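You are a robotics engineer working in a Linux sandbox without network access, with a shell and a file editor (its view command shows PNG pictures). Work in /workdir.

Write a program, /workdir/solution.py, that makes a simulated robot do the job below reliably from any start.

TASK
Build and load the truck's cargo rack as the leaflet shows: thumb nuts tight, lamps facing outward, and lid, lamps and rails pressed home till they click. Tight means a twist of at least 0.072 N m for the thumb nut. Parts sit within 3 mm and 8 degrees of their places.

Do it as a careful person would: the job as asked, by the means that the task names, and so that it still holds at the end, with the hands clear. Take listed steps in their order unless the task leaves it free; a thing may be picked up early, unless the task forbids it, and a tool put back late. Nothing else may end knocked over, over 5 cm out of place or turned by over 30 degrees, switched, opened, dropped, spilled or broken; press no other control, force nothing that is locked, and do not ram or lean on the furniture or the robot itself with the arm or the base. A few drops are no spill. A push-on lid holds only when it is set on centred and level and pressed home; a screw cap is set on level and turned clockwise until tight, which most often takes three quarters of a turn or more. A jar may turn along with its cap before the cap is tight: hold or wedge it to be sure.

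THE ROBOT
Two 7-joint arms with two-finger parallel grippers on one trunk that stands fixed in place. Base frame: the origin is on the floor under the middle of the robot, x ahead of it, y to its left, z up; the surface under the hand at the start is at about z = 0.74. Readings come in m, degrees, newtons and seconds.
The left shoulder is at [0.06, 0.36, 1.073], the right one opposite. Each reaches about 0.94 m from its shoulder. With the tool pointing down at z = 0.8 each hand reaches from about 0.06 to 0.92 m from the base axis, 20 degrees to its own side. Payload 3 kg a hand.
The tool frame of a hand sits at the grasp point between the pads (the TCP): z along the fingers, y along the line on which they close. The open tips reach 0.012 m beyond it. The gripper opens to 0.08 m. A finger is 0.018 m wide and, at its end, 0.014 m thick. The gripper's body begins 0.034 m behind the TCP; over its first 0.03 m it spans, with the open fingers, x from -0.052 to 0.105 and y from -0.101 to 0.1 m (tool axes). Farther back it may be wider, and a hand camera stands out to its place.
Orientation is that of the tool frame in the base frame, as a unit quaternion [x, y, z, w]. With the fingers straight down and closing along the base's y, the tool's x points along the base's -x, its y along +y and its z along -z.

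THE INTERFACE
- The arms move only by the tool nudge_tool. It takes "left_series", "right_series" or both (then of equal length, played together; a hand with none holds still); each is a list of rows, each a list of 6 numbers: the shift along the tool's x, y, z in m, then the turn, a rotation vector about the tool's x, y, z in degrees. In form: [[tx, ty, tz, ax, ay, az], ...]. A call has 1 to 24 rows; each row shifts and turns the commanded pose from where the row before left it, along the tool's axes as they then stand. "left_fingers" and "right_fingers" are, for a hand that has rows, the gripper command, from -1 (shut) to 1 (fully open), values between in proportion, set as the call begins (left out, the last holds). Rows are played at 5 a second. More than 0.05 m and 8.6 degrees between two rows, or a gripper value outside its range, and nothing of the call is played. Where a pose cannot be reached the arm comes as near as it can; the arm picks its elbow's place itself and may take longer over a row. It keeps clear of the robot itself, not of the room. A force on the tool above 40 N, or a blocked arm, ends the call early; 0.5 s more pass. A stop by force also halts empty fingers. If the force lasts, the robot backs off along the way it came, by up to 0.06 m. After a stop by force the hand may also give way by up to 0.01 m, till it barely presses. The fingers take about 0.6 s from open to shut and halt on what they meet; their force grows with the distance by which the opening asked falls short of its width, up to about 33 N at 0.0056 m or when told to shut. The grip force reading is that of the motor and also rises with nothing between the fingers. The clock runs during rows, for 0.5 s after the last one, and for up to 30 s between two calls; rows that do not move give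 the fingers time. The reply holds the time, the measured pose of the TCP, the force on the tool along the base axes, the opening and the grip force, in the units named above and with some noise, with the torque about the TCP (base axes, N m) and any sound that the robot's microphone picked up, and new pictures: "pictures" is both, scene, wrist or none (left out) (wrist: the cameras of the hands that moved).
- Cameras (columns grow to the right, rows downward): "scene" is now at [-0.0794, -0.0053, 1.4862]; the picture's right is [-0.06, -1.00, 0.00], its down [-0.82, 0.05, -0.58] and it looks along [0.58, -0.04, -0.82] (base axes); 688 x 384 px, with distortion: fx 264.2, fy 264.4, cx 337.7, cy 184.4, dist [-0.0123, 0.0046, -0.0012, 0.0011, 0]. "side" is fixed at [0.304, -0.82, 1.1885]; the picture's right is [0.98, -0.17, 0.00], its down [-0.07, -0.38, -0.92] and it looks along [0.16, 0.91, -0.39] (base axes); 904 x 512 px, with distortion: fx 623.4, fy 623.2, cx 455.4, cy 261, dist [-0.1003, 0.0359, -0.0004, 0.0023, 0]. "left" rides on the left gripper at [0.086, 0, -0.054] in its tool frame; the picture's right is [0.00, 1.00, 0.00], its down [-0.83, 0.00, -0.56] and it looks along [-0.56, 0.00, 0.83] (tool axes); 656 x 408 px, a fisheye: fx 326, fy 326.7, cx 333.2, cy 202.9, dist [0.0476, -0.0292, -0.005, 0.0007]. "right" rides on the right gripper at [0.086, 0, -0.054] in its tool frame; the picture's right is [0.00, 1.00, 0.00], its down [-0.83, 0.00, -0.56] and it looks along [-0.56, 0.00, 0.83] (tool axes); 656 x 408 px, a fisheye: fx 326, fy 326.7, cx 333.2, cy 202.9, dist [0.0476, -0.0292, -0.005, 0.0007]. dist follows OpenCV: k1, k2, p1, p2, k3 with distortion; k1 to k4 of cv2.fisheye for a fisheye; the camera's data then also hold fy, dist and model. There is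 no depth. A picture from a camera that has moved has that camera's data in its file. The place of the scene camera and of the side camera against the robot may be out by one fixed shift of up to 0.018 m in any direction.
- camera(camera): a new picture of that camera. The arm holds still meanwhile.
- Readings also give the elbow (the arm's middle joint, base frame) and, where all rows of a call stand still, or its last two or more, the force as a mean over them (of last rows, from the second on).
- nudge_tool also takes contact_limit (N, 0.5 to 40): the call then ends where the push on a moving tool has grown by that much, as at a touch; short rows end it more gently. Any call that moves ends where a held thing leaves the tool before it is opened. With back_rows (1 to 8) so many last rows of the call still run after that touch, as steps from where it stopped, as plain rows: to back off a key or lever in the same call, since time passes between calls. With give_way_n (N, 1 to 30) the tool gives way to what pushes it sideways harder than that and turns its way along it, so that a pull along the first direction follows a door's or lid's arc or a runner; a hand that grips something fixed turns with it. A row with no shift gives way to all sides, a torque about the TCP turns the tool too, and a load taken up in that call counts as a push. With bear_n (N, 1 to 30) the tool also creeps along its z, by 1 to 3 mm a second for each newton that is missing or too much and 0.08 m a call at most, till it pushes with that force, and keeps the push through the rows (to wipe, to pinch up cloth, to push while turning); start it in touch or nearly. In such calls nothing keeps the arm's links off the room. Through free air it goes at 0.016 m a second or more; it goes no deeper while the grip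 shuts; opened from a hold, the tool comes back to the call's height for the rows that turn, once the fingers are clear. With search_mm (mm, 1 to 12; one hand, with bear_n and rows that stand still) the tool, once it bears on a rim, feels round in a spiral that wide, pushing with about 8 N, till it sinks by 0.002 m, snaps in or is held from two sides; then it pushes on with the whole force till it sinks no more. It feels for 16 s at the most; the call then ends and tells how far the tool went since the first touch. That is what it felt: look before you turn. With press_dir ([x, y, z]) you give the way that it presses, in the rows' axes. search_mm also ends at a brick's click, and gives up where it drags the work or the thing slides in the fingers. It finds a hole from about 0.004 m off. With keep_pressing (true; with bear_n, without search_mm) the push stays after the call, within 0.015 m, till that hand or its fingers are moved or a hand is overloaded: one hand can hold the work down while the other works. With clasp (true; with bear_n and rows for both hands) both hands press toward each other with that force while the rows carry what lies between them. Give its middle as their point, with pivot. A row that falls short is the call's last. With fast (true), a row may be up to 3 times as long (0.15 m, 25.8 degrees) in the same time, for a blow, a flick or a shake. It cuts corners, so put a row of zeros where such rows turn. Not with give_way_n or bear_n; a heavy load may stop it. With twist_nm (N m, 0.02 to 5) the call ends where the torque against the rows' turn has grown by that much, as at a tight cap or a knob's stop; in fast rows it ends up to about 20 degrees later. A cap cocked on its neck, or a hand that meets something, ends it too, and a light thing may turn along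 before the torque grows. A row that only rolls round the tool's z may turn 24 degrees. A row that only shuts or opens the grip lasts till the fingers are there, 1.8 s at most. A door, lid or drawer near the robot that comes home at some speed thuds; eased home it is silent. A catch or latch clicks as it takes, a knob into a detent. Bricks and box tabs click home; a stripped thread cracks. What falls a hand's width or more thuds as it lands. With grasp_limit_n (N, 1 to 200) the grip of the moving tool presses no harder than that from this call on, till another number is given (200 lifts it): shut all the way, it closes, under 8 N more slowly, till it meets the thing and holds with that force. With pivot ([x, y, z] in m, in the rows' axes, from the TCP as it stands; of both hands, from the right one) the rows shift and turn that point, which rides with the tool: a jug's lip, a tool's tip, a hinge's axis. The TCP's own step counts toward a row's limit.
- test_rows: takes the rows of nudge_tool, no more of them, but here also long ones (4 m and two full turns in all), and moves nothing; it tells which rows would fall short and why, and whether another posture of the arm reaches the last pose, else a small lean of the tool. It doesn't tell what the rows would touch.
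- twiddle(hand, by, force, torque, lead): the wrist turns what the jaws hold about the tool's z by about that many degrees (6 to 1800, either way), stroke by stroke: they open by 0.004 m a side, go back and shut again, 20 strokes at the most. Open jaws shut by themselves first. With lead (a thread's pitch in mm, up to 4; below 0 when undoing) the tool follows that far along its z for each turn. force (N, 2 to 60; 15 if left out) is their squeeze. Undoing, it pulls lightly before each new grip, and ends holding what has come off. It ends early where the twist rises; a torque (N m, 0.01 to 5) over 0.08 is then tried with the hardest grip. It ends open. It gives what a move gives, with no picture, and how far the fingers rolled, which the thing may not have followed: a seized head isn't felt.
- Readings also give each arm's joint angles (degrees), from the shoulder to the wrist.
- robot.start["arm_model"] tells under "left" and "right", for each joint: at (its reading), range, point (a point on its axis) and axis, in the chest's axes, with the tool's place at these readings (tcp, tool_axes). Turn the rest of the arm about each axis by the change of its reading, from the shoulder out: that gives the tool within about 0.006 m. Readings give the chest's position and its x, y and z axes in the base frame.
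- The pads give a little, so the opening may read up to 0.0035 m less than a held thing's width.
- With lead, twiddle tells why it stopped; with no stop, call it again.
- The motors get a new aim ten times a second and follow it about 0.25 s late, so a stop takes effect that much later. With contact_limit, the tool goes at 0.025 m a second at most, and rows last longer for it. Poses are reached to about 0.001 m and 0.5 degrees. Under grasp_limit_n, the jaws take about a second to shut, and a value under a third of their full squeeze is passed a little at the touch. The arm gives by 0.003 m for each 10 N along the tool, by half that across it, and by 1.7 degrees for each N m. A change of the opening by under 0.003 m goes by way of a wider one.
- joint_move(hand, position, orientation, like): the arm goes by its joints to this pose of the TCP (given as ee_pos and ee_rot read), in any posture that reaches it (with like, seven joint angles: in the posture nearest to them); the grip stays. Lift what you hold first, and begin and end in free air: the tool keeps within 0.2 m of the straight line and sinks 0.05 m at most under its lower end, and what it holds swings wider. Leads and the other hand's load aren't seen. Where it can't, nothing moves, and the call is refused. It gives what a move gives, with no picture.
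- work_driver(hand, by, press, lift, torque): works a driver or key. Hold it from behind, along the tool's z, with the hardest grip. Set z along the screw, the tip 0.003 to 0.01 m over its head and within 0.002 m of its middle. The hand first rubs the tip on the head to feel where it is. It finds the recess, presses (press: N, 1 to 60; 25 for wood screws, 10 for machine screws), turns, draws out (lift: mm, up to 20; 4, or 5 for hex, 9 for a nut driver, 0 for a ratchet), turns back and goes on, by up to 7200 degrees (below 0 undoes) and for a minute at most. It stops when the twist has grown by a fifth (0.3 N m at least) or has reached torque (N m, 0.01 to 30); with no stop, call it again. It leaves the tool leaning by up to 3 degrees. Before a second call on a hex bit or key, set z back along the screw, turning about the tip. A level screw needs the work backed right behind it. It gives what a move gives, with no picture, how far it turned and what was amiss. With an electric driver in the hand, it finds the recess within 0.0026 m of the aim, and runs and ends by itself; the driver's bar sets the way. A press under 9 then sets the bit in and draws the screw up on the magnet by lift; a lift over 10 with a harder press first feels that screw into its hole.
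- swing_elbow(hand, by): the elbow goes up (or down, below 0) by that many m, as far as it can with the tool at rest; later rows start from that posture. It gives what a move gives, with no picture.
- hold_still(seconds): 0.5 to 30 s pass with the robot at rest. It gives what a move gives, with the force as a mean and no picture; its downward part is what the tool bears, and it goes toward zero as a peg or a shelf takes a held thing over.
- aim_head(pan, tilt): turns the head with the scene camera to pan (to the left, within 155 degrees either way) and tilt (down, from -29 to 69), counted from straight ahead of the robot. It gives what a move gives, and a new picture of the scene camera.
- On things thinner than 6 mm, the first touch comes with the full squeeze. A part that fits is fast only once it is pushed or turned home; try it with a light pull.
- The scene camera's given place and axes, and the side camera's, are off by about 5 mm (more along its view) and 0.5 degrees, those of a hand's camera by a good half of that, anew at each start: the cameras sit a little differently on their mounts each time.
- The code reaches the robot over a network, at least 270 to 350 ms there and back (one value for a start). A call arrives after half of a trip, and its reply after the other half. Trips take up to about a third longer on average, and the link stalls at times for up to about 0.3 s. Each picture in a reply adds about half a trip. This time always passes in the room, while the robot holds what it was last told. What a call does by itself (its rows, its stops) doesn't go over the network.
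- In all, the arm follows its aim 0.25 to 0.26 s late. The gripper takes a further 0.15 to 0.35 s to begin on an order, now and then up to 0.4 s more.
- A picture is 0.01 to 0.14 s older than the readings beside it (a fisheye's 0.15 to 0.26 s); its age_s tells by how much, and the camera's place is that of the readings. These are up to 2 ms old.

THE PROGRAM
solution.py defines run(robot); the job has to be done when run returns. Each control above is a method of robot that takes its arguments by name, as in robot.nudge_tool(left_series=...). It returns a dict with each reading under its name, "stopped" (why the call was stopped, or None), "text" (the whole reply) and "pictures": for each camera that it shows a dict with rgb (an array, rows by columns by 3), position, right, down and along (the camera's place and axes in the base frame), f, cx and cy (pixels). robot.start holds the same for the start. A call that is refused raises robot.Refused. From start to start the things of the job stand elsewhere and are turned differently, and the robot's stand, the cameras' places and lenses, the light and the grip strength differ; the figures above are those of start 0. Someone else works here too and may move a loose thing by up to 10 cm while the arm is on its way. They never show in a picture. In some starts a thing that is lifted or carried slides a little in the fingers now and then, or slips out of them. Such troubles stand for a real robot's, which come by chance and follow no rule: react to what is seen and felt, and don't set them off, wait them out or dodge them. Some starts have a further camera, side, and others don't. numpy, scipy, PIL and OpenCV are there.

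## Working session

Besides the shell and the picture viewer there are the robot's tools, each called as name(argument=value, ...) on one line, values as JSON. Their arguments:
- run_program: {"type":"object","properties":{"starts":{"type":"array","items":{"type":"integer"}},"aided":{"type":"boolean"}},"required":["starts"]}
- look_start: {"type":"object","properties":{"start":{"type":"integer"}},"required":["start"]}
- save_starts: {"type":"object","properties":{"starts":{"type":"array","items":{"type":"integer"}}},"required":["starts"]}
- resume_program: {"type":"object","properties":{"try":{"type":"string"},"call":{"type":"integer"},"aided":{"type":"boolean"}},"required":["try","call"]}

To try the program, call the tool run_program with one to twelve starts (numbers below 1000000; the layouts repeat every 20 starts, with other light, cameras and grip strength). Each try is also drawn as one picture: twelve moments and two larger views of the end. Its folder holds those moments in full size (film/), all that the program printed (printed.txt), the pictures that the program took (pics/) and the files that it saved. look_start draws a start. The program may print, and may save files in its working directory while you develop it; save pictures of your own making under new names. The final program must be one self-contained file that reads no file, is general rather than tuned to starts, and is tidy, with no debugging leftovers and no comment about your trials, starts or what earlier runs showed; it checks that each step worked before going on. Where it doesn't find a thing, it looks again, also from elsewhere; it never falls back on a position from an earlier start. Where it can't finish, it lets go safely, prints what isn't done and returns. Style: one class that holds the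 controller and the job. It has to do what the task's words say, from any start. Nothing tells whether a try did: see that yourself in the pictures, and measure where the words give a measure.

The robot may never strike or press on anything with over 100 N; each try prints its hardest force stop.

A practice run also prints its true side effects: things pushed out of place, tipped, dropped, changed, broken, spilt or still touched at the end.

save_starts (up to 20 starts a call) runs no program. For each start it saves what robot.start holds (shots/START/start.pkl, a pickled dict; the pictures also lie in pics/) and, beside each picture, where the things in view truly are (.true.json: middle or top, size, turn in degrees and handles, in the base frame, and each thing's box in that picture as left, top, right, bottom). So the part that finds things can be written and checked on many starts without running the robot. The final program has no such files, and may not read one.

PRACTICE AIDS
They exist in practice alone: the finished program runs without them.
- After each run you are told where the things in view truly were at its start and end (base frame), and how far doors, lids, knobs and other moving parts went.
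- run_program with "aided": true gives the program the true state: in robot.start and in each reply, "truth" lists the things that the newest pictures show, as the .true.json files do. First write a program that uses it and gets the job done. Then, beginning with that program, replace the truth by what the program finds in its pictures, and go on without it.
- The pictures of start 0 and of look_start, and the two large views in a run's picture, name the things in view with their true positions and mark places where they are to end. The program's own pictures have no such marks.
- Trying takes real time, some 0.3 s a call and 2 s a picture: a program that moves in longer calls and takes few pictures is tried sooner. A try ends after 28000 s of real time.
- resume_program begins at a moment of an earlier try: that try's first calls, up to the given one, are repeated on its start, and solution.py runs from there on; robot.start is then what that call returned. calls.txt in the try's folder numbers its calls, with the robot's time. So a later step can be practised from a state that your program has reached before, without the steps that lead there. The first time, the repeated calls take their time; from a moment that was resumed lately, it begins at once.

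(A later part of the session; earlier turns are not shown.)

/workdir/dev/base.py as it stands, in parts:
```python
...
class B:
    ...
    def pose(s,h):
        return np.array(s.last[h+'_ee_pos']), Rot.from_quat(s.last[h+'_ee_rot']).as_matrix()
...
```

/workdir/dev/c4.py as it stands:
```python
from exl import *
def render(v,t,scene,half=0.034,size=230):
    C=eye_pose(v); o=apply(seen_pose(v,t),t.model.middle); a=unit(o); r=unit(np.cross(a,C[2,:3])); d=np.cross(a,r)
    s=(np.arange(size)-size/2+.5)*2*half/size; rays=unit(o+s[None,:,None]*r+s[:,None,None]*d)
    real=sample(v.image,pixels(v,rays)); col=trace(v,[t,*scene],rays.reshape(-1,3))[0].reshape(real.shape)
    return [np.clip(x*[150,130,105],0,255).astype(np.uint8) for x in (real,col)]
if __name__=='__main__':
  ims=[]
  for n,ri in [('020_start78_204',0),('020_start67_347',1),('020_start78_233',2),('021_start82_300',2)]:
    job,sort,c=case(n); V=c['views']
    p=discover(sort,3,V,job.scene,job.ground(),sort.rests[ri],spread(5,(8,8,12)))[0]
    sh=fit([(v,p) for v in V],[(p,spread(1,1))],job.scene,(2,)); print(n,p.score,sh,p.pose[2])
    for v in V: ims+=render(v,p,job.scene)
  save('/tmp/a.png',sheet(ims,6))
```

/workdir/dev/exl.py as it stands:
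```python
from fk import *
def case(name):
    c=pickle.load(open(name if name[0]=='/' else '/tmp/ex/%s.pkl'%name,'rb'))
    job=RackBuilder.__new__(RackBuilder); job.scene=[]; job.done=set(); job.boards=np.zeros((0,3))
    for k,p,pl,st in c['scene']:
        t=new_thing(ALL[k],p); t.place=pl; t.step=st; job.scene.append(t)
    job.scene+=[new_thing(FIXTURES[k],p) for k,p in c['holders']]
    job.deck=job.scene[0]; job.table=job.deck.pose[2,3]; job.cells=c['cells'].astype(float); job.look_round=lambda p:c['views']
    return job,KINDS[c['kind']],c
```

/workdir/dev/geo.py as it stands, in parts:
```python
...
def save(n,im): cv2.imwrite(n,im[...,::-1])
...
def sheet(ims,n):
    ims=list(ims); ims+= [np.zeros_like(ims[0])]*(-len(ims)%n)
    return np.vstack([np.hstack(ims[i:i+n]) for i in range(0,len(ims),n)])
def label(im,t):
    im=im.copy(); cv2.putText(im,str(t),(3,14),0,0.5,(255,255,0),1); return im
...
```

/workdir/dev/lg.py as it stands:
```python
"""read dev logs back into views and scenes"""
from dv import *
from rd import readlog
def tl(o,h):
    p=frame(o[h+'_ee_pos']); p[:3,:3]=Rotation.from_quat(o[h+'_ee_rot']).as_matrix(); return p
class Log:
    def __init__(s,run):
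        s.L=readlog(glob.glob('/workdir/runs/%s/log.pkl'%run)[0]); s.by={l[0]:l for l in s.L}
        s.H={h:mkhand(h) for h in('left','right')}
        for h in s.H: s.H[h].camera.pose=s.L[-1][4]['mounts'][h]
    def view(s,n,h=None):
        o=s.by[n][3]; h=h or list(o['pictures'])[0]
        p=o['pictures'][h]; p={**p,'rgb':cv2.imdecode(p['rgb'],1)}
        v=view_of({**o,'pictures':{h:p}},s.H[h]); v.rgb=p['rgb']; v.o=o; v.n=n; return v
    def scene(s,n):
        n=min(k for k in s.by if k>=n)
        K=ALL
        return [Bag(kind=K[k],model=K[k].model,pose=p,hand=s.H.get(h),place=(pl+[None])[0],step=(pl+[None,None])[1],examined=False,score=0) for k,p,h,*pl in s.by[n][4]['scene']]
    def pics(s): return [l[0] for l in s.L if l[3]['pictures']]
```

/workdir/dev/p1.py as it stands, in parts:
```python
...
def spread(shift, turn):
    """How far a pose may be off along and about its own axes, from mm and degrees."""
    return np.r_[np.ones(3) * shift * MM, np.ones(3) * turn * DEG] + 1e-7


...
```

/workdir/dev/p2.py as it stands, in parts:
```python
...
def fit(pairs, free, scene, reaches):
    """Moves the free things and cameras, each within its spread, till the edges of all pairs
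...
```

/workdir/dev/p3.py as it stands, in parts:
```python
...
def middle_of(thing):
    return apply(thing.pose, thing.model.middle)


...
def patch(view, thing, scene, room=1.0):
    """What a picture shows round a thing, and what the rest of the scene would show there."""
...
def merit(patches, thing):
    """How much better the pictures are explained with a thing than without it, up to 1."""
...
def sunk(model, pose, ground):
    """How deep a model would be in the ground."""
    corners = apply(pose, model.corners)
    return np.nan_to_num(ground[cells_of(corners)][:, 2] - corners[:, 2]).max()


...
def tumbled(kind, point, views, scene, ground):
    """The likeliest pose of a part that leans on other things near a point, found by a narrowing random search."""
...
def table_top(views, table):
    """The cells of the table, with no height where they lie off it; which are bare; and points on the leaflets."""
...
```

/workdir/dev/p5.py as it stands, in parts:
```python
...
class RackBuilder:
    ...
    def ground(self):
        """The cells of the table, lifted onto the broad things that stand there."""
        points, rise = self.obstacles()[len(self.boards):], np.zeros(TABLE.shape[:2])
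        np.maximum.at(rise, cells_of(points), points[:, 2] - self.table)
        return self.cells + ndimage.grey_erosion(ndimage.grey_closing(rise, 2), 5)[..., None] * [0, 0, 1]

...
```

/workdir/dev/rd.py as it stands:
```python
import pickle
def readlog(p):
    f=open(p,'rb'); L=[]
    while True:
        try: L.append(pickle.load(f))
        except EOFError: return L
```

View /workdir/runs/032_start122/film.png

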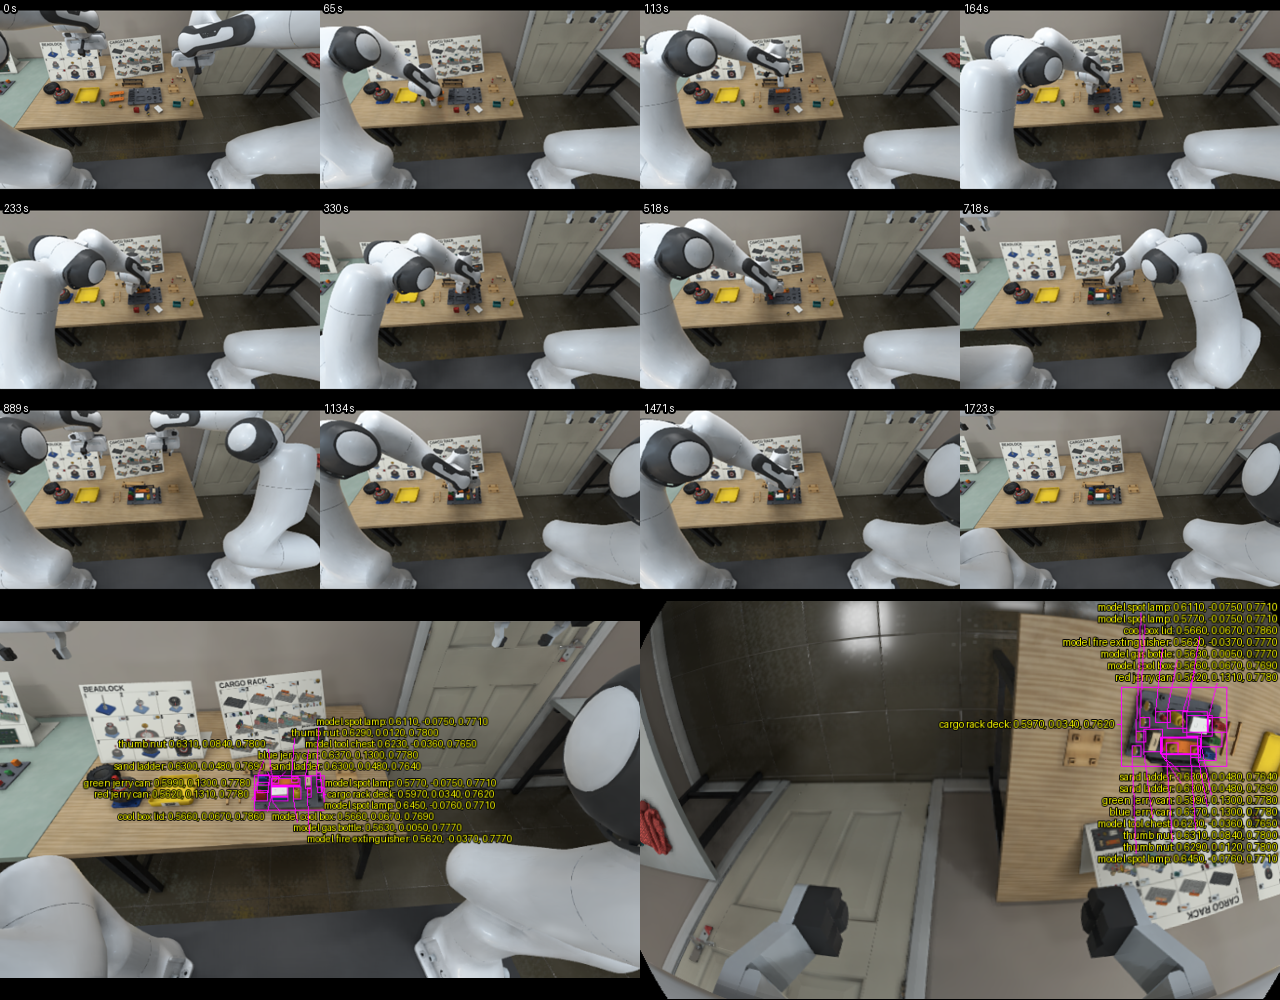

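```bash
cd /workdir/dev; export OMP_NUM_THREADS=1 OPENBLAS_NUM_THREADS=1; sed -n '/^316 /,/^339 /p' ../runs/032_start122/trace.txt | cut -c1-190 | grep -v test_ | head -24; grep -n -B3 -A6 -i "above 40\|40 N\|stopped" ../runs/032_start127/trace.txt | grep -v "twist\|CONTACT" | grep -i -B3 -A5 "force" | cut -c1-260 | head -30; python3 - <<'E'
from lg import *
L=Log('032_start122')
ns=[n for n in L.pics() if 329<=n<=338]; print(ns)
save('/tmp/a.png',sheet([label(cv2.resize(gam(L.view(n).rgb,0.8),None,fx=0.8,fy=0.8),str(n)) for n in ns[:3]+ns[-3:]],3))
E
```

```text
316 t862/2079 nudge left=7 picture=wrist fingers=-0.6 -> [752.6,105.5,863.7] F[0.21,0.07,-0.42] M[0.03,-0.02,0.01] w15.8 q3,7=[5,-71]
      ## look 0.4488 [0.239 1.18 0.00 0.00 -0.00 -0.194]
317 t867/2092 nudge left=5 picture=wrist -> [752.0,105.8,814.2] F[0.25,-0.07,-0.02] M[0.02,0.01,0.01] w15.8 q3,7=[5,-71]
      ## check 0.5468 [2.52 0.113 6.07 0.00 -0.831 0.123] rail
318 t870/2095 nudge left=12 contact=3 -> [753.2,106.9,784.4] F[0.3,-0.3,0.8] M[-0.04,-0.03,-0.02] w15.8 q3,7=[4,-71]
319 t872/2096 nudge left=2 fingers=-1.0 -> [753.1,106.9,784.4] F[-0.14,0.0,-0.1] M[-0.01,0.01,0.01] w5.9 q3,7=[4,-71]
      ## grip -0.1 [0.928 -0.502 -0.914 -0.09 -0.24 -0.154]
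320 t875/2100 nudge left=17 picture=wrist -> [531.9,25.4,865.1] F[0.2,0.0,0.6] M[0.0,0.01,0.0] w0.0 q3,7=[7,-53] | stopped in row 13 (left hand): the held thing left the tool; the commanded 
      ## SETBACK stopped in row 13 (left hand): the held thing left the tool; the commanded pose is now the measured one 
321 t877/2101 nudge left=2 fingers=-0.85 -> [532.0,25.2,864.6] F[0.1,0.02,0.17] M[-0.01,-0.02,0.02] w6.0 q3,7=[7,-53]
322 t882/2103 nudge left=17 fast=True -> [461.5,450.1,1299.2] F[1.1,0.1,0.0] M[0.0,-0.03,0.01] w6.0 q3,7=[-10,-9]
323 t886/2107 nudge left=17 right=17 fast=True picture=wrist fingers=1 fingers=1 -> [520.8,330.4,1038.9] F[0.31,-0.07,0.05] M[0.01,-0.01,-0.01] w79.9 q3,7=[-2,3]
324 t889/2111 nudge left=10 right=10 fast=True picture=wrist fingers=1 fingers=1 -> [680.9,328.7,1038.6] F[0.14,-0.09,0.06] M[0.0,0.04,0.01] w79.9 q3,7=[-2,2]
325 t893/2115 nudge left=14 right=14 fast=True picture=wrist fingers=1 fingers=1 -> [360.2,331.5,1041.0] F[-0.16,0.3,-0.22] M[0.02,0.01,0.0] w79.9 q3,7=[-2,6]
326 t897/2119 nudge left=12 right=12 fast=True picture=wrist fingers=1 fingers=1 -> [361.0,101.2,1039.9] F[0.52,-0.4,-0.01] M[-0.01,-0.01,0.01] w79.9 q3,7=[16,28]
327 t900/2124 nudge left=10 right=10 fast=True picture=wrist fingers=1 fingers=1 -> [519.4,99.7,1039.2] F[0.21,-0.2,-0.13] M[-0.01,-0.01,0.01] w79.9 q3,7=[12,25]
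328 t903/2128 nudge left=10 right=10 fast=True picture=wrist fingers=1 fingers=1 -> [679.4,99.4,1040.3] F[-0.04,-0.47,-0.28] M[0.02,0.02,-0.03] w79.9 q3,7=[9,24]
      ## deck 0.5887 [0.54 -0.07 -0.02 0.00 0.01 0.06]
329 t921/2166 nudge right=11 fast=True -> [461.7,-450.2,1299.0] F[0.8,0.1,0.0] M[0.02,-0.01,-0.01] w80.0 q3,7=[14,-18]
330 t925/2169 nudge left=16 fast=True picture=wrist fingers=1.0 -> [687.3,104.3,865.5] F[-0.46,-0.41,-0.23] M[-0.01,0.0,0.0] w79.9 q3,7=[30,-118]
331 t928/2172 nudge left=11 fast=True picture=wrist fingers=1.0 -> [689.7,103.9,865.8] F[0.34,0.03,0.02] M[-0.02,-0.02,0.04] w79.9 q3,7=[14,-38]
332 t932/2177 nudge left=11 fast=True picture=wrist fingers=1.0 -> [689.0,105.1,866.0] F[-0.02,0.06,-0.02] M[0.02,0.01,0.0] w79.9 q3,7=[-2,42]
      ## examine rail [0.689 0.105 0.762] [0.208 702 138 757 0.01 0.619 -0.785]
333 t966/2301 nudge left=19 fast=True picture=wrist fingers=1.0 -> [531.8,26.3,866.1] F[-0.12,0.39,-0.14] M[0.04,-0.01,-0.01] w79.9 q3,7=[36,-116]
446-270 t790/1931 nudge right=5 picture=wrist -> [621.9,-278.3,815.2] F[0.01,0.22,0.01] M[0.05,0.0,0.0] w24.3 q3,7=[15,-40]
447-      ## check 0.6069 [-0.133 -1.07 -1.12 -0.113 0.133 -0.663] lamp
448-271 t795/1933 nudge right=19 contact=3 -> [621.6,-276.9,767.5] F[-0.4,0.9,0.1] M[-0.02,0.0,0.0] w24.3 q3,7=[13,-38]
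449:272 t796/1934 nudge right=2 fingers=-1.0 -> [621.5,-277.1,768.3] F[-0.24,-0.28,0.28] M[-0.03,-0.03,-0.01] w12.4 q3,7=[13,-39] | stops so far: 1, the hardest at 40 N | stopped in row 1 (right hand): the force on the tool passed its limit at 40 N (the readin
450-      ## grip -1.4 [2.2 0.246 0.377 -0.0999 -0.06 0.309]
451:273 t801/1940 nudge right=20 fast=True picture=wrist -> [636.2,-58.7,806.2] F[0.3,0.01,-0.38] M[0.02,-0.03,0.04] w12.8 q3,7=[35,-131] | stops so far: 1, the hardest at 40 N
452-      ## deck 0.5406 [-0.06 -0.555 0.106 -0.01 0.00 0.328]
453-      ## held 0.4489 [-0.515 0.518 -0.317 0.213 0.04 0.227] 0.454 [-0.277 0.479 -0.552]
454:274 t804/1944 nudge right=2 -> [635.9,-57.0,796.4] F[-0.1,0.1,0.1] M[-0.02,0.0,0.01] w12.8 q3,7=[34,-131] | stops so far: 1, the hardest at 40 N
[330, 331, 332, 333, 334, 335, 336, 337, 338]
```

View /tmp/a.png

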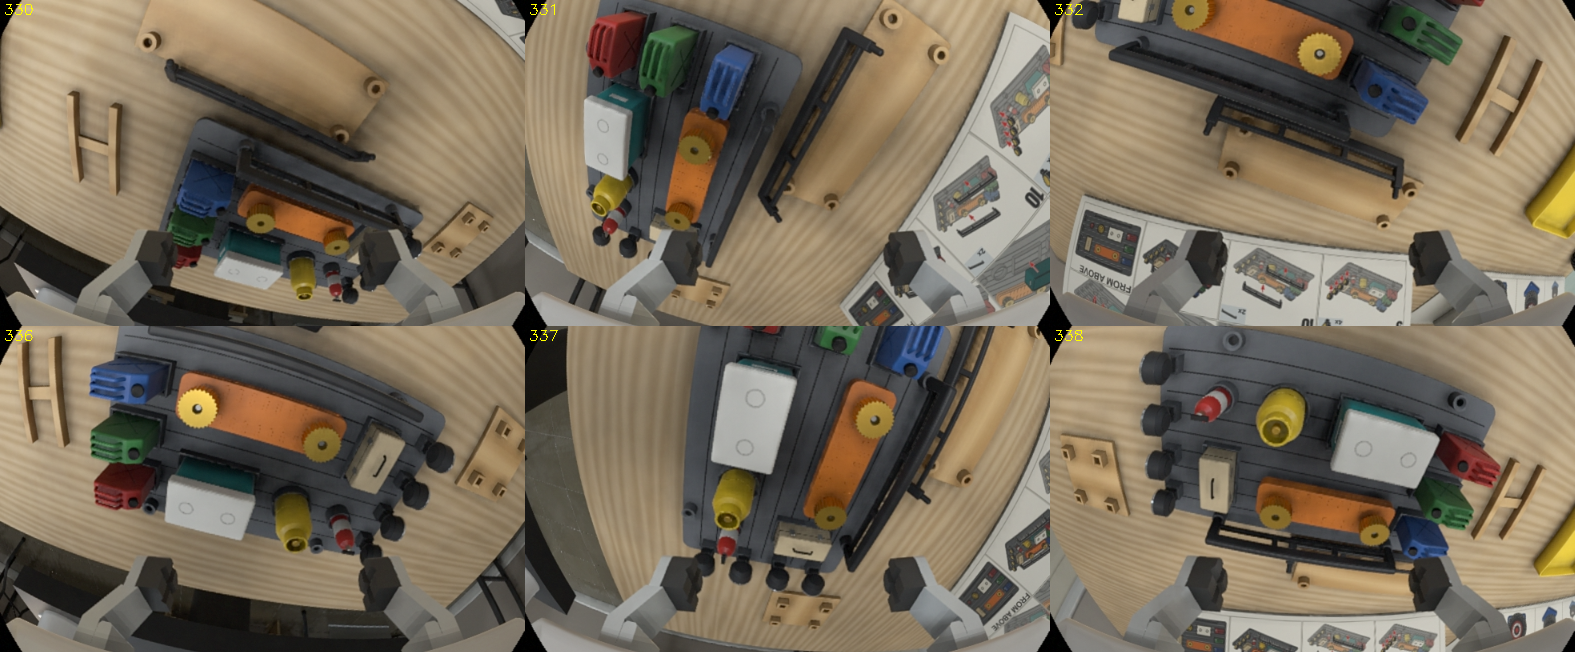

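```bash
cd /workdir/dev; export OMP_NUM_THREADS=1 OPENBLAS_NUM_THREADS=1; grep "^272" ../runs/032_start127/trace.txt | cut -c150-600; cat fk.py | head -40; cat exall.py | head -40; ls /tmp/ex | wc -l; cat mkres.py xr.py | cut -c1-220
```

```text
hardest at 40 N | stopped in row 1 (right hand): the force on the tool passed its limit at 40 N (the readings are from after the stop); the commanded pose is now the measured one
"""offline job from the survey of a logged run (cached)"""
from lg import *
import os
def note(*a): pass
RUNS={}
for f in sorted(glob.glob('/workdir/runs/01[2-7]_start*/log.pkl'))+sorted(glob.glob('/workdir/runs/008_start*/log.pkl')):
    r=f.split('/')[-2]
    if r!='015_start10': RUNS.setdefault(int(r.split('start')[1])%20,r)
def mkjob(lay,fresh=False):
    run=RUNS[lay]; st=pickle.load(open('/workdir/shots/%d/start.pkl'%lay,'rb')); f='/tmp/job_%d.pkl'%lay
    class R:
        start=st; Refused=KeyError; n=0
        def nudge_tool(s,**kw):
            s.n+=1; o=L.by[s.n][3]
            return {**o,'pictures':{h:{**p,'rgb':cv2.imdecode(p['rgb'],1)} for h,p in o['pictures'].items()}}
    RackBuilder.take_stock.__globals__['note']=note
    job=RackBuilder(R())
    if fresh or not os.path.exists(f):
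        L=Log(run); job.find_missing=lambda v:None; job.take_stock()
        pickle.dump((job.table,job.boards,job.bare,job.cells,[(t.kind.name,t.pose,t.score) for t in job.scene]),open(f,'wb'))
    job.table,job.boards,job.bare,job.cells,sc=pickle.load(open(f,'rb')); job.scene=[new_thing(ALL[k],p) for k,p,s in sc]; job.deck=job.scene[0]; job.area=among(job.scene)
    return job
if __name__=='__main__':
    for lay in map(int,sys.argv[1:]):
        t=time.time(); job=mkjob(lay,True); print(lay,RUNS[lay],len(job.scene),[t.kind.name for t in job.scene if 'holder' in t.kind.name],'%.0f s'%(time.time()-t),flush=True)
"""exall.py K N TAG [glob]: examine on the K-th share of the cases; saves hypotheses"""
from exl import *
K,N,TAG=int(sys.argv[1]),int(sys.argv[2]),sys.argv[3]; os.makedirs('/tmp/exr/'+TAG,exist_ok=True)
names=sorted(f[8:-4] for f in glob.glob('/tmp/ex/*.pkl'))
if len(sys.argv)>4:
    import re; names=[n for n in names if re.search(sys.argv[4],n+' '+pickle.load(open('/tmp/ex/%s.pkl'%n,'rb'))['kind'])]
G=RackBuilder.examine.__globals__; bf=best_first
for n in names[K::N]:
    job,sort,c=case(n); t=time.time(); last=[]
    def spy(th):
        r=bf(th); last[:]=r; return r
    G['best_first']=spy
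    try: job.examine(sort,c['point'])
    except ValueError as e: print(n,e); continue
    g=job.ground(); H=[(p.score,p.pose,sunk(p.model,p.pose,g)) for p in last if norm(middle_of(p)[:2]-c['point'][:2])<0.1]
    pickle.dump((c['kind'],c['truth'],c['point'],c['line'],H,time.time()-t),open('/tmp/exr/%s/%s.pkl'%(TAG,n),'wb'))
204
"""mkres.py RUN:CALL[:STEPS] ...  -> xr.py, a dev file that restores the job's state at those moments"""
from lg import *
S={}
def ls(p): return None if p is None else np.round(p,7).tolist()
for a in sys.argv[1:]:
    run,n,*more=a.split(':'); n=int(n); L=Log(run); st=L.by[n+1][4]; t=float(open('/workdir/runs/%s/calls.txt'%run).read().split('\n')[n-1].split()[1])
    S[t]=dict(name=a,steps=int((more+[1])[0]),mounts={h:ls(p) for h,p in st['mounts'].items()},table=float(st['table']),
              scene=[(k,ls(p),ls(pl),s) for k,p,h,pl,s in st['scene'] if not h],first=[(k,ls(p)) for k,p,*_ in L.by[8][4]['scene']])
open('xr.py','w').write('STATES = %r\n'%S+'''
def DEV(job, robot):
    st = STATES[min(STATES, key=lambda t: abs(t - robot.start['time']))]; note('RESUME', st['name'], robot.start['time'])
    ALL = {**KINDS, **FIXTURES, 'deck': PLATFORM}
    for h in job.hands: h.camera.pose = np.array(st['mounts'][h.name])
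    job.table = st['table']
    for k, p, pl, s in st['scene']:
        t = new_thing(ALL[k], np.array(p)); t.place = pl and np.array(pl); t.step = s; t.examined = tilt(t.pose) > 25; job.scene.append(t)
    job.deck = job.scene[0]; job.done = {t.step for t in job.scene if t.step is not None}
    job.clicks = sum(t.kind.click for t in job.scene if t.step is not None)
    job.lost_at = min((h.aim[:3, 3] for h in job.hands), key=lambda p: p[2])
    job.screw = lambda nut: None
    job.persist(job.withdraw)
    views = job.survey()
    if all(t.kind.name != 'tray' for t in job.scene):
        job.scene += [t for t in job.standing(FIXTURES['tray'], 2, views, job.scene)[:1] if t.score > 0.3]
    job.cells, job.bare, job.boards = table_top(views, job.table)
    job.area = among([new_thing(ALL[k], np.array(p)) for k, p in st['first']])
    survey = job.survey; job.survey = lambda: views
    job.persist(job.take_stock_again); job.survey = survey
    for _ in range(st['steps']):
        print('step', job.left_to_do()[0], job.persist(job.advance))
    job.persist(job.withdraw)
''')
print({t:s['name'] for t,s in S.items()})
STATES = {680.4: {'name': '020_start67:199', 'steps': 1, 'mounts': {'left': [[-0.0025116, -0.8253358, -0.5646366, 0.0917485], [0.999985, 0.0006776, -0.0054386, -0.0003526], [0.0048712, -0.5646418, 0.8253217, -0.0604246],

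def DEV(job, robot):
    st = STATES[min(STATES, key=lambda t: abs(t - robot.start['time']))]; note('RESUME', st['name'], robot.start['time'])
    ALL = {**KINDS, **FIXTURES, 'deck': PLATFORM}
    for h in job.hands: h.camera.pose = np.array(st['mounts'][h.name])
    job.table = st['table']
    for k, p, pl, s in st['scene']:
        t = new_thing(ALL[k], np.array(p)); t.place = pl and np.array(pl); t.step = s; t.examined = tilt(t.pose) > 25; job.scene.append(t)
    job.deck = job.scene[0]; job.done = {t.step for t in job.scene if t.step is not None}
    job.clicks = sum(t.kind.click for t in job.scene if t.step is not None)
    job.lost_at = min((h.aim[:3, 3] for h in job.hands), key=lambda p: p[2])
    job.screw = lambda nut: None
    job.persist(job.withdraw)
    views = job.survey()
    if all(t.kind.name != 'tray' for t in job.scene):
        job.scene += [t for t in job.standing(FIXTURES['tray'], 2, views, job.scene)[:1] if t.score > 0.3]
    job.cells, job.bare, job.boards = table_top(views, job.table)
    job.area = among([new_thing(ALL[k], np.array(p)) for k, p in st['first']])
    survey = job.survey; job.survey = lambda: views
    job.persist(job.take_stock_again); job.survey = survey
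    for _ in range(st['steps']):
        print('step', job.left_to_do()[0], job.persist(job.advance))
    job.persist(job.withdraw)
```

```bash
cd /workdir/dev; export OMP_NUM_THREADS=1 OPENBLAS_NUM_THREADS=1; cat > rl1.py <<'E'
"""rl1.py RUN SURVEYCALL VIEWCALLS KIND x y NAME: save an examine case"""
from lg import *
run,s0,calls,kind,x,y,name=sys.argv[1:8]; L=Log(run); calls=[int(c) for c in calls.split(',')]
sv=[L.view(n,h) for n in range(1,7) for h in('left','right')]
sc=L.scene(calls[-1]); table=sc[0].pose[2,3]
cells=table_top(sv,table)[0]
V=[L.view(n) for n in calls]
for v in V: v.o=None
pickle.dump(dict(scene=[(t.kind.name,t.pose,t.place,t.step) for t in sc],holders=[],cells=cells.astype(np.float32),views=V,kind=kind,point=np.array([float(x),float(y),0.75]),truth=None,line=''),open('/tmp/%s.pkl'%name,'wb'))
E
python3 rl1.py 032_start122 323 330,331,332 rail 0.689 0.105 rail122; cat > rl2.py <<'E'
from c4 import *
job,sort,c=case('/tmp/rail122.pkl'); V=c['views']; g=job.ground(); t=time.time()
p=tumbled(sort,c['point'],V,job.scene,g); print('tumbled',p.score,middle_of(p)*1000,p.pose[2],'sunk',sunk(p.model,p.pose,g),time.time()-t)
print('share',fit([(v,p) for v in V],[(p,spread(1,1))],job.scene,(2,)),'merit',merit([patch(v,p,job.scene) for v in V],p))
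pickle.dump(p.pose,open('/tmp/railpose.pkl','wb'))
ims=[]
for v in V: ims+=render(v,p,job.scene,half=0.1,size=380)
save('/tmp/a.png',sheet([ims[k] for k in (0,2,4,1,3,5)],3))
E
python3 rl2.py
```

```text
tumbled 0.2243035430073651 [702.19 127.61 757.42] [-0.01 -0.61 -0.79  0.77] sunk -0.0007679065663939166 45.04438519477844
share 0.32314605900784915 merit 0.11501807
```

View /tmp/a.png

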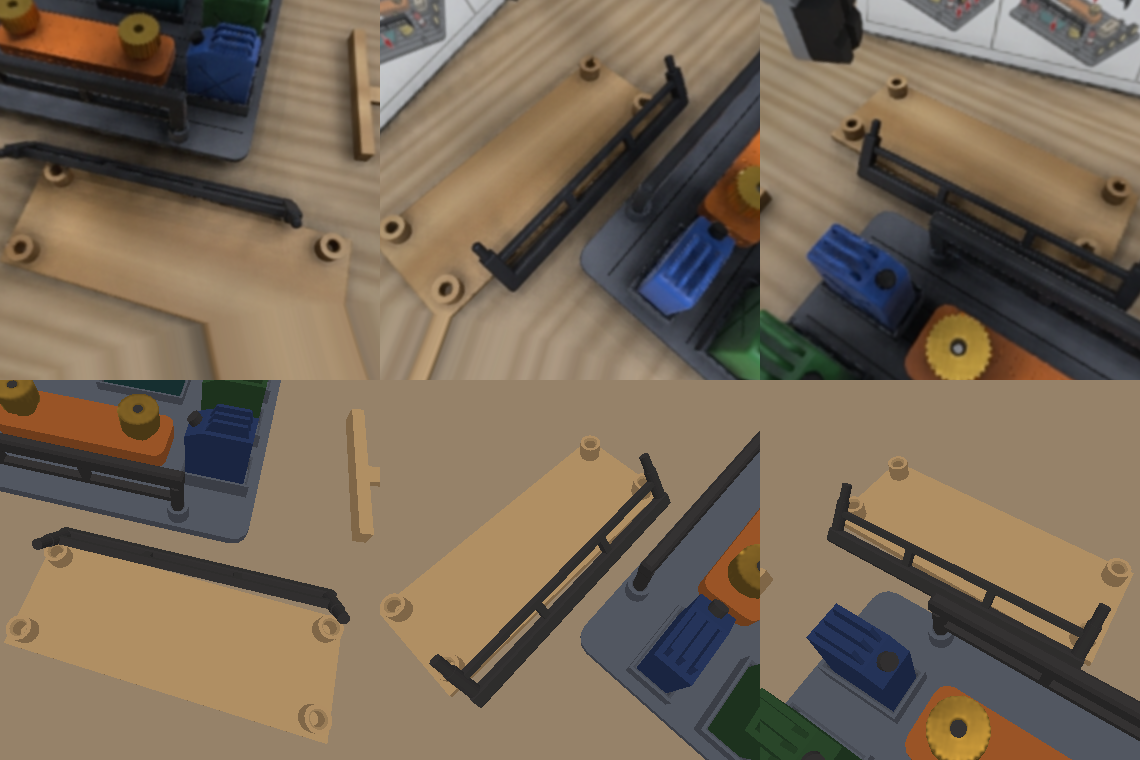

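```bash
cd /workdir/dev; ls; wc -l p1*.py p2*.py p3*.py p4*.py p5*.py; cat mk.sh; cat rl1.py; cat rl2.py
```

```text
a1.py
a2.py
a3.py
a4.py
ba.py
bank.py
base.py
c1.py
c2.py
c3.py
c4.py
c5.py
c6.py
c7.py
cal1.pkl
cal1.py
cal2.py
cal3.py
cal4.py
calib.pkl
col.py
d1.txt
d2.txt
deckfit.pkl
det.py
det0.pkl
det1.pkl
det105.pkl
det106.pkl
det108.pkl
det112.pkl
det113.pkl
det115.pkl
det117.pkl
det119.pkl
det2.pkl
det3.pkl
dv.py
e1.py
e2.py
e3.py
e4.py
e5.py
e9.py
ed.py
ev.py
ex1.py
exall.py
exan.py
exl.py
fake.py
fdeck.py
fk.py
fparts.py
geo.py
h1.py
hs1.py
lg.py
lint.py
lv1.py
lv2.py
lv3.py
mc1.py
mk.sh
mkres.py
old
p1.py
p2.py
p3.py
p4.py
p5.py
pl1.py
pl2.py
pl3.py
q1.py
q10.py
q11.py
q11b.py
q12.py
q2.py
q3.py
q4.py
q5.py
q6.py
q7.py
q8.py
q9.py
rd.py
rl1.py
rl2.py
shape.py
sm.py
sw.py
t1.py
t2.py
t3.py
t4.py
tset.py
u1.py
v0.py
which.py
wrap.py
x0.py
x1.py
x2.py
x3.py
x4.py
x5.py
x6.py
x7.py
x8.py
xr.py
  225 p1.py
  190 p2.py
  254 p3.py
  302 p4.py
  931 p5.py
 1902 total
#!/bin/bash
# mk.sh [devfile]: build solution.py; with a dev file, add the logging wrapper; without, strip the notes
cd /workdir/dev
if [ -n "$1" ]; then cat p1.py p2.py p3.py p4.py p5.py wrap.py which.py $1 > ../solution.py; else cat p1.py p2.py p3.py p4.py p5.py | grep -v '^ *note(' > ../solution.py; fi
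python3 -m py_compile ../solution.py && wc -l ../solution.py
"""rl1.py RUN SURVEYCALL VIEWCALLS KIND x y NAME: save an examine case"""
from lg import *
run,s0,calls,kind,x,y,name=sys.argv[1:8]; L=Log(run); calls=[int(c) for c in calls.split(',')]
sv=[L.view(n,h) for n in range(1,7) for h in('left','right')]
sc=L.scene(calls[-1]); table=sc[0].pose[2,3]
cells=table_top(sv,table)[0]
V=[L.view(n) for n in calls]
for v in V: v.o=None
pickle.dump(dict(scene=[(t.kind.name,t.pose,t.place,t.step) for t in sc],holders=[],cells=cells.astype(np.float32),views=V,kind=kind,point=np.array([float(x),float(y),0.75]),truth=None,line=''),open('/tmp/%s.pkl'%name,'wb'))
from c4 import *
job,sort,c=case('/tmp/rail122.pkl'); V=c['views']; g=job.ground(); t=time.time()
p=tumbled(sort,c['point'],V,job.scene,g); print('tumbled',p.score,middle_of(p)*1000,p.pose[2],'sunk',sunk(p.model,p.pose,g),time.time()-t)
print('share',fit([(v,p) for v in V],[(p,spread(1,1))],job.scene,(2,)),'merit',merit([patch(v,p,job.scene) for v in V],p))
pickle.dump(p.pose,open('/tmp/railpose.pkl','wb'))
ims=[]
for v in V: ims+=render(v,p,job.scene,half=0.1,size=380)
save('/tmp/a.png',sheet([ims[k] for k in (0,2,4,1,3,5)],3))
```

```bash
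cd /workdir/dev; cat p3*.py
```

```text
# ---------------------------------------------------------------- finding things

CELL = 0.003
TABLE = np.moveaxis(np.mgrid[0.2:0.93:CELL, -0.54:0.72:CELL, 0:1][..., 0], 0, -1)


def cells_of(points):
    index = np.rint((points - TABLE[0, 0])[:, :2] / CELL).astype(int)
    return tuple(np.clip(index, 0, np.array(TABLE.shape[:2]) - 1).T)


def among(things):
    """The cells that lie well inside the outline round these things, and so are sure to be on the table."""
    points = np.concatenate([apply(thing.pose, thing.model.corners) for thing in things])
    hull = cv2.convexHull(np.stack(cells_of(points)[::-1], 1).astype(np.int32))
    return ndimage.binary_erosion(cv2.fillConvexPoly(np.zeros(TABLE.shape[:2], np.uint8), hull, 1), iterations=7)


def new_thing(kind, pose):
    """A part in a hand has that hand; one that is mounted has its step and its place on the deck."""
    return Bag(kind=kind, model=kind.model, pose=pose, score=0, hand=None, step=None, place=None,
               examined=False, doubtful=False, steady=True, rolled=0)


def middle_of(thing):
    return apply(thing.pose, thing.model.middle)


def best_first(things):
    return sorted(things, key=lambda thing: -thing.score)


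def best_views(views, thing, count):
    """The nearest views that show a thing well inside the picture and clear of the fingers."""
    def distance(view):
        middle = apply(seen_pose(view, thing), thing.model.middle)
        uv = pixels(view, middle)
        plain = in_picture(view, uv, 25) and (uv[1] < 265 or abs(uv[0] - view.centre[0]) < 80)
        return norm(middle) + (0 if plain else 1)
    return [view for view in sorted(views, key=distance)[:count] if distance(view) < 1]


def patch(view, thing, scene, room=1.0):
    """What a picture shows round a thing, and what the rest of the scene would show there."""
    middle = apply(seen_pose(view, thing), thing.model.middle)
    half = (room * thing.model.radius + 5 * MM) / norm(middle)
    marks = np.linspace(-half, half, int(np.clip(2 * half * view.focal[0], 16, 40 + 500 * thing.model.radius)))
    right = unit(np.cross([0, 1, 0], middle))
    rays = unit(unit(middle) + marks[:, None] * right + marks[:, None, None] * np.cross(unit(middle), right))
    uv = pixels(view, rays)
    blur = max(0.6, 0.9 / ((marks[1] - marks[0]) * view.focal[0]))
    rest = trace(view, [t for t in [*view.fingers, *scene] if t is not thing], rays.reshape(-1, 3))
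    seen = features(sample(view.image, uv))

    def misfit(colour):
        return unlike(seen, features(cv2.GaussianBlur(colour.reshape(rays.shape), (0, 0), blur)))

    return Bag(view=view, rays=rays, rest=rest, misfit=misfit, without=misfit(rest[0]), valid=in_picture(view, uv))


def merit(patches, thing):
    """How much better the pictures are explained with a thing than without it, up to 1."""
    gain, stake = 0, 1e-6
    for p in patches:
        colour, depth = trace(p.view, [thing], p.rays.reshape(-1, 3), p.rest)
        near = cv2.dilate((depth < p.rest[1]).reshape(p.valid.shape).astype(np.uint8), np.ones((7, 7))) * p.valid
        with_it = p.misfit(colour)
        gain += ((p.without - with_it) * near).sum()
        stake += ((np.maximum(p.without, with_it) + 0.05) * near).sum()
    return gain / stake


def over_table(view, cells, steep=0.6):
    """Which cells over the table a picture shows, their rays, their distances and their features."""
    eye = eye_pose(view)
    seen = apply(inv(eye), cells)
    far, uv = norm(seen, axis=-1), pixels(view, seen)
    shown = in_picture(view, uv) & (eye[2, 3] - cells[..., 2] > steep * far)
    column, row = np.rint(uv[shown]).astype(int).T
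    return shown, unit(seen[shown]), far[shown], features(view.image[row, column])


def evidence(views, scene, paints, cells):
    """For each cell, how much better one of the paints explains the pictures than the scene does."""
    total, count = np.zeros((2, *cells.shape[:2]), np.float32)
    wanted = features(0.95 * np.array([[PAINTS[paint]] for paint in paints]))
    for view in views:
        shown, rays, far, seen = over_table(view, cells)
        colour, depth = trace(view, [*view.fingers, *scene], rays)
        free = depth > far - 5 * MM
        off = unlike(seen, wanted).min(0)
        total[shown] += (unlike(seen, features(colour)) - off) * (1 - off) * free
        count[shown] += free
    return total / (count + 0.3)


def peaks(field, length, width):
    """Cells and headings where an oblong of that size stands out from all four of its sides, best first."""
    radius = np.hypot(length, width) / 2
    marks = np.arange(-int(radius / CELL) - 5, int(radius / CELL) + 6) * CELL
    yaws = np.arange(0, 180, min(30, 6 * MM / radius / DEG))
    scores = []
    for yaw in yaws * DEG:
        u = marks[:, None] * np.cos(yaw) + marks * np.sin(yaw)
        v = marks * np.cos(yaw) - marks[:, None] * np.sin(yaw)
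        within = abs(u) < length / 2, abs(v) < width / 2
        shapes = [within[0] & within[1]]
        shapes += [within[1] & (abs(s * u - length / 2 - 9 * MM) < 4 * MM) for s in (-1, 1)]
        shapes += [within[0] & (abs(s * v - width / 2 - 9 * MM) < 4 * MM) for s in (-1, 1)]
        inside, *sides = (cv2.filter2D(field, -1, (k / k.sum()).astype(np.float32)) for k in shapes)
        scores.append(np.minimum(2 * inside, inside - np.max(sides, 0)))
    score, turn = np.max(scores, 0), np.argmax(scores, 0)
    cells = zip(*np.nonzero((score == ndimage.maximum_filter(score, 9)) & (score > 0.03)))
    return [(cell, yaws[turn[cell]]) for cell in sorted(cells, key=lambda cell: -score[cell])]


def settle(thing, starts, views, scene, limits, reach):
    """Fits a thing from several poses and keeps the best. Returns how well it agrees, up to 1."""
    thing.pose = starts[0]
    if not views:
        return 0
    middles = [apply(seen_pose(views[0], t), t.model.middle) for t in [thing, *scene]]
    scene = [t for t, middle in zip(scene, middles[1:])
             if norm(middle - middles[0]) < t.model.radius + thing.model.radius + 0.05]
    patches = [patch(view, thing, scene) for view in views]
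    for reaches, keep in (((reach, reach, 0.6 * reach), 3), ((0.6 * reach, 3, 2, 2), 1)):
        results = []
        for start in starts:
            thing.pose = start
            share = fit([(view, thing) for view in views], [(thing, limits)], scene, reaches)
            results.append(((share + merit(patches, thing)) / 2, thing.pose))
        scores, starts = zip(*sorted(results, key=lambda result: -result[0])[:keep])
    thing.pose = starts[0]
    return scores[0]


def lever_turn(part, view, scene):
    """How far an extinguisher's lever is turned from where its pose has it. From above, its two ends look alike."""
    cylinder, lever = (Bag(**{**vars(part), 'model': model}) for model in (CYLINDER, LEVER))
    others = [t for t in scene if t is not part]
    settle(cylinder, [part.pose], [view], others, spread((1, 1, 0.1), 0), 5)
    starts = [cylinder.pose @ frame(yaw=yaw) for yaw in range(-90, 91, 15)]
    score = settle(lever, starts, [view], [cylinder, *others], spread((0.3, 0.3, 0.1), (0, 0, 10)), 4)
    note('lever', score, heading(inv(part.pose) @ lever.pose))
    return heading(inv(part.pose) @ lever.pose)


def discover(kind, tries, views, scene, ground, rest, limits):
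    """Things of a kind that rest on the ground in that way and that the scene doesn't hold yet, best first."""
    size = np.ptp(apply(rest, kind.model.corners), axis=0)
    turns = np.arange(0, 360 if tilt(rest) else kind.period or 1, 45 if kind.model.radius < 0.04 else 180)
    found = []
    field = evidence(views, scene, kind.paints, ground + [0, 0, 0.7 * size[2]])
    for cell, yaw in [peak for peak in peaks(field, *size[:2]) if np.isfinite(ground[peak[0]][2])][:tries]:
        starts = [frame(ground[cell], yaw + turn) @ rest for turn in turns]
        thing = new_thing(kind, starts[0])
        seen = best_views(views, thing, 4)
        thing.score = settle(thing, starts, seen, scene + found, limits, 6 + 40 * kind.model.radius)
        thing.score *= min(len(seen) / 2, 1)
        if thing.score > 0.2:
            found.append(thing)
    return best_first(found)


def sunk(model, pose, ground):
    """How deep a model would be in the ground."""
    corners = apply(pose, model.corners)
    return np.nan_to_num(ground[cells_of(corners)][:, 2] - corners[:, 2]).max()


def credible(parts, ground):
    """Marks parts down as they reach into the ground or hang over it."""
    for part in parts:
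        part.score -= np.interp(sunk(part.model, part.pose, ground) / MM, (-5, -1.5, 1.5, 8), (0.05, 0, 0, 0.3))
    return parts


def fillings(model, volume, corner):
    """Poses, any way up, in which a model best fills the likely cells of a volume; best first."""
    points = skin(model)
    turns = Rotation.random(3000, 0).as_matrix()
    offsets = (points[::len(points) // 120] - model.middle) @ turns.transpose(0, 2, 1) / CELL
    blurred = ndimage.gaussian_filter(volume, np.median(np.ptp(points, axis=0)) / 4 / CELL)
    centres = np.tile(np.unravel_index(blurred.argmax(), volume.shape), (len(turns), 1)).astype(float)
    for step in (3, 2, 2, 1, 1, 0.5):
        trials = centres + step * np.r_[np.zeros((1, 3)), np.eye(3), -np.eye(3)][:, None]
        filled = ndimage.map_coordinates(volume, (trials[:, :, None] + offsets).T, order=1).mean(0)
        order = np.argsort(-filled.max(1))[:max(len(turns) // 2, 400)]
        centres, turns, offsets = trials[filled.argmax(1)[order], order], turns[order], offsets[order]
    return [twist(np.r_[corner + centre * CELL, Rotation.from_matrix(turn).as_rotvec()]) @ frame(-model.middle)
            for centre, turn in zip(centres, turns)]


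def tumbled(kind, point, views, scene, ground):
    """The likeliest pose of a part that leans on other things near a point, found by a narrowing random search."""
    model, half = kind.model, 16 + int(kind.model.radius / CELL)
    corner = np.r_[point[:2] - half * CELL, np.nanmin(ground[..., 2]) - 2 * CELL]
    cells = corner + np.moveaxis(np.mgrid[:2 * half, :2 * half, :24], 0, -1) * CELL
    volume = evidence(views, scene, kind.paints, cells.reshape(2 * half, -1, 3)).ravel()
    volume[ground[cells_of(cells.reshape(-1, 3))][:, 2] > cells[..., 2].ravel() + CELL / 2] = -0.3
    poses = fillings(model, volume.reshape(cells.shape[:3]), corner)
    centre = frame(np.average(model.tris.sum(1) / 4, 0, np.linalg.det(model.tris)))
    thing, chance = new_thing(kind, poses[0]), np.random.default_rng(0)
    patches = [patch(view, thing, scene, 1.4) for view in views]

    def fittest(poses):
        fitness = []
        for thing.pose in poses:
            fitness.append(merit(patches, thing) - 30 * max(sunk(model, thing.pose, ground), 0))
        return [poses[k] for k in np.argsort(fitness)[:-21:-1]]

    def varied(pose, steps):
        return [pose @ centre @ twist(step) @ inv(centre) for step in steps]

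    poses = fittest(poses)
    for turn in (15, 10, 6):
        poses = fittest(sum((varied(pose, chance.normal(size=(10, 6)) * spread(2, turn)) for pose in poses), poses))
    settle(thing, poses, views, scene, spread(4, 12), 7)
    flips = np.pad(Rotation.create_group('O').as_rotvec(), ((0, 0), (3, 0)))
    thing.score = settle(thing, varied(thing.pose, flips), views, scene, spread(4, 12), 7)
    return thing


def table_top(views, table):
    """The cells of the table, with no height where they lie off it; which are bare; and points on the leaflets."""
    cells = TABLE + [0, 0, table]
    white, wood, count = np.zeros((3, *TABLE.shape[:2]))
    for view in views:
        shown, rays, far, hue = over_table(view, cells, 0.5)
        free = trace(view, view.fingers, rays)[1] > far
        white[shown] += free & (hue[:, 1] - hue[:, 0] > 0.15) & (hue[:, 2] > -0.05)
        wood[shown] += free & (norm(hue[:, :2], axis=1) < 0.12)
        count[shown] += free
    bare = ndimage.binary_opening(wood > 0.6 * count, iterations=2)
    near = ndimage.binary_fill_holes(ndimage.maximum_filter(bare, 37))
    cells[~ndimage.minimum_filter(near, 35), 2] = np.nan
    return cells, bare, leaflets(white > 0.7 * count, wood > 0.6 * count, table)


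def leaflets(white, wood, table):
    """Points on the leaflets, which lean back from a line where white meets the wood."""
    foot = (np.roll(white, -2, 0) & np.roll(wood, 2, 0)).astype(np.uint8)
    lines = cv2.HoughLinesP(foot, 1, DEG, 25, minLineLength=int(0.12 / CELL), maxLineGap=int(0.06 / CELL))
    points = [np.zeros((0, 3))]
    for line in [] if lines is None else lines[:, 0]:
        a, b = sorted((TABLE[line[1], line[0]], TABLE[line[3], line[2]]), key=lambda end: end[1])
        along = unit(b - a)
        if along[1] > 0.6:
            slope = np.cross(along, [0, 0, 0.5]) + [0, 0, 0.87]
            s, t = np.meshgrid(np.arange(-0.01, norm(b - a) + 0.015, 0.01), np.arange(0, 0.33, 0.01))
            points.append(a + [0, 0, table] + s.reshape(-1, 1) * along + t.reshape(-1, 1) * slope)
    return np.unique(np.round(np.concatenate(points) / 0.006), axis=0) * 0.006
```

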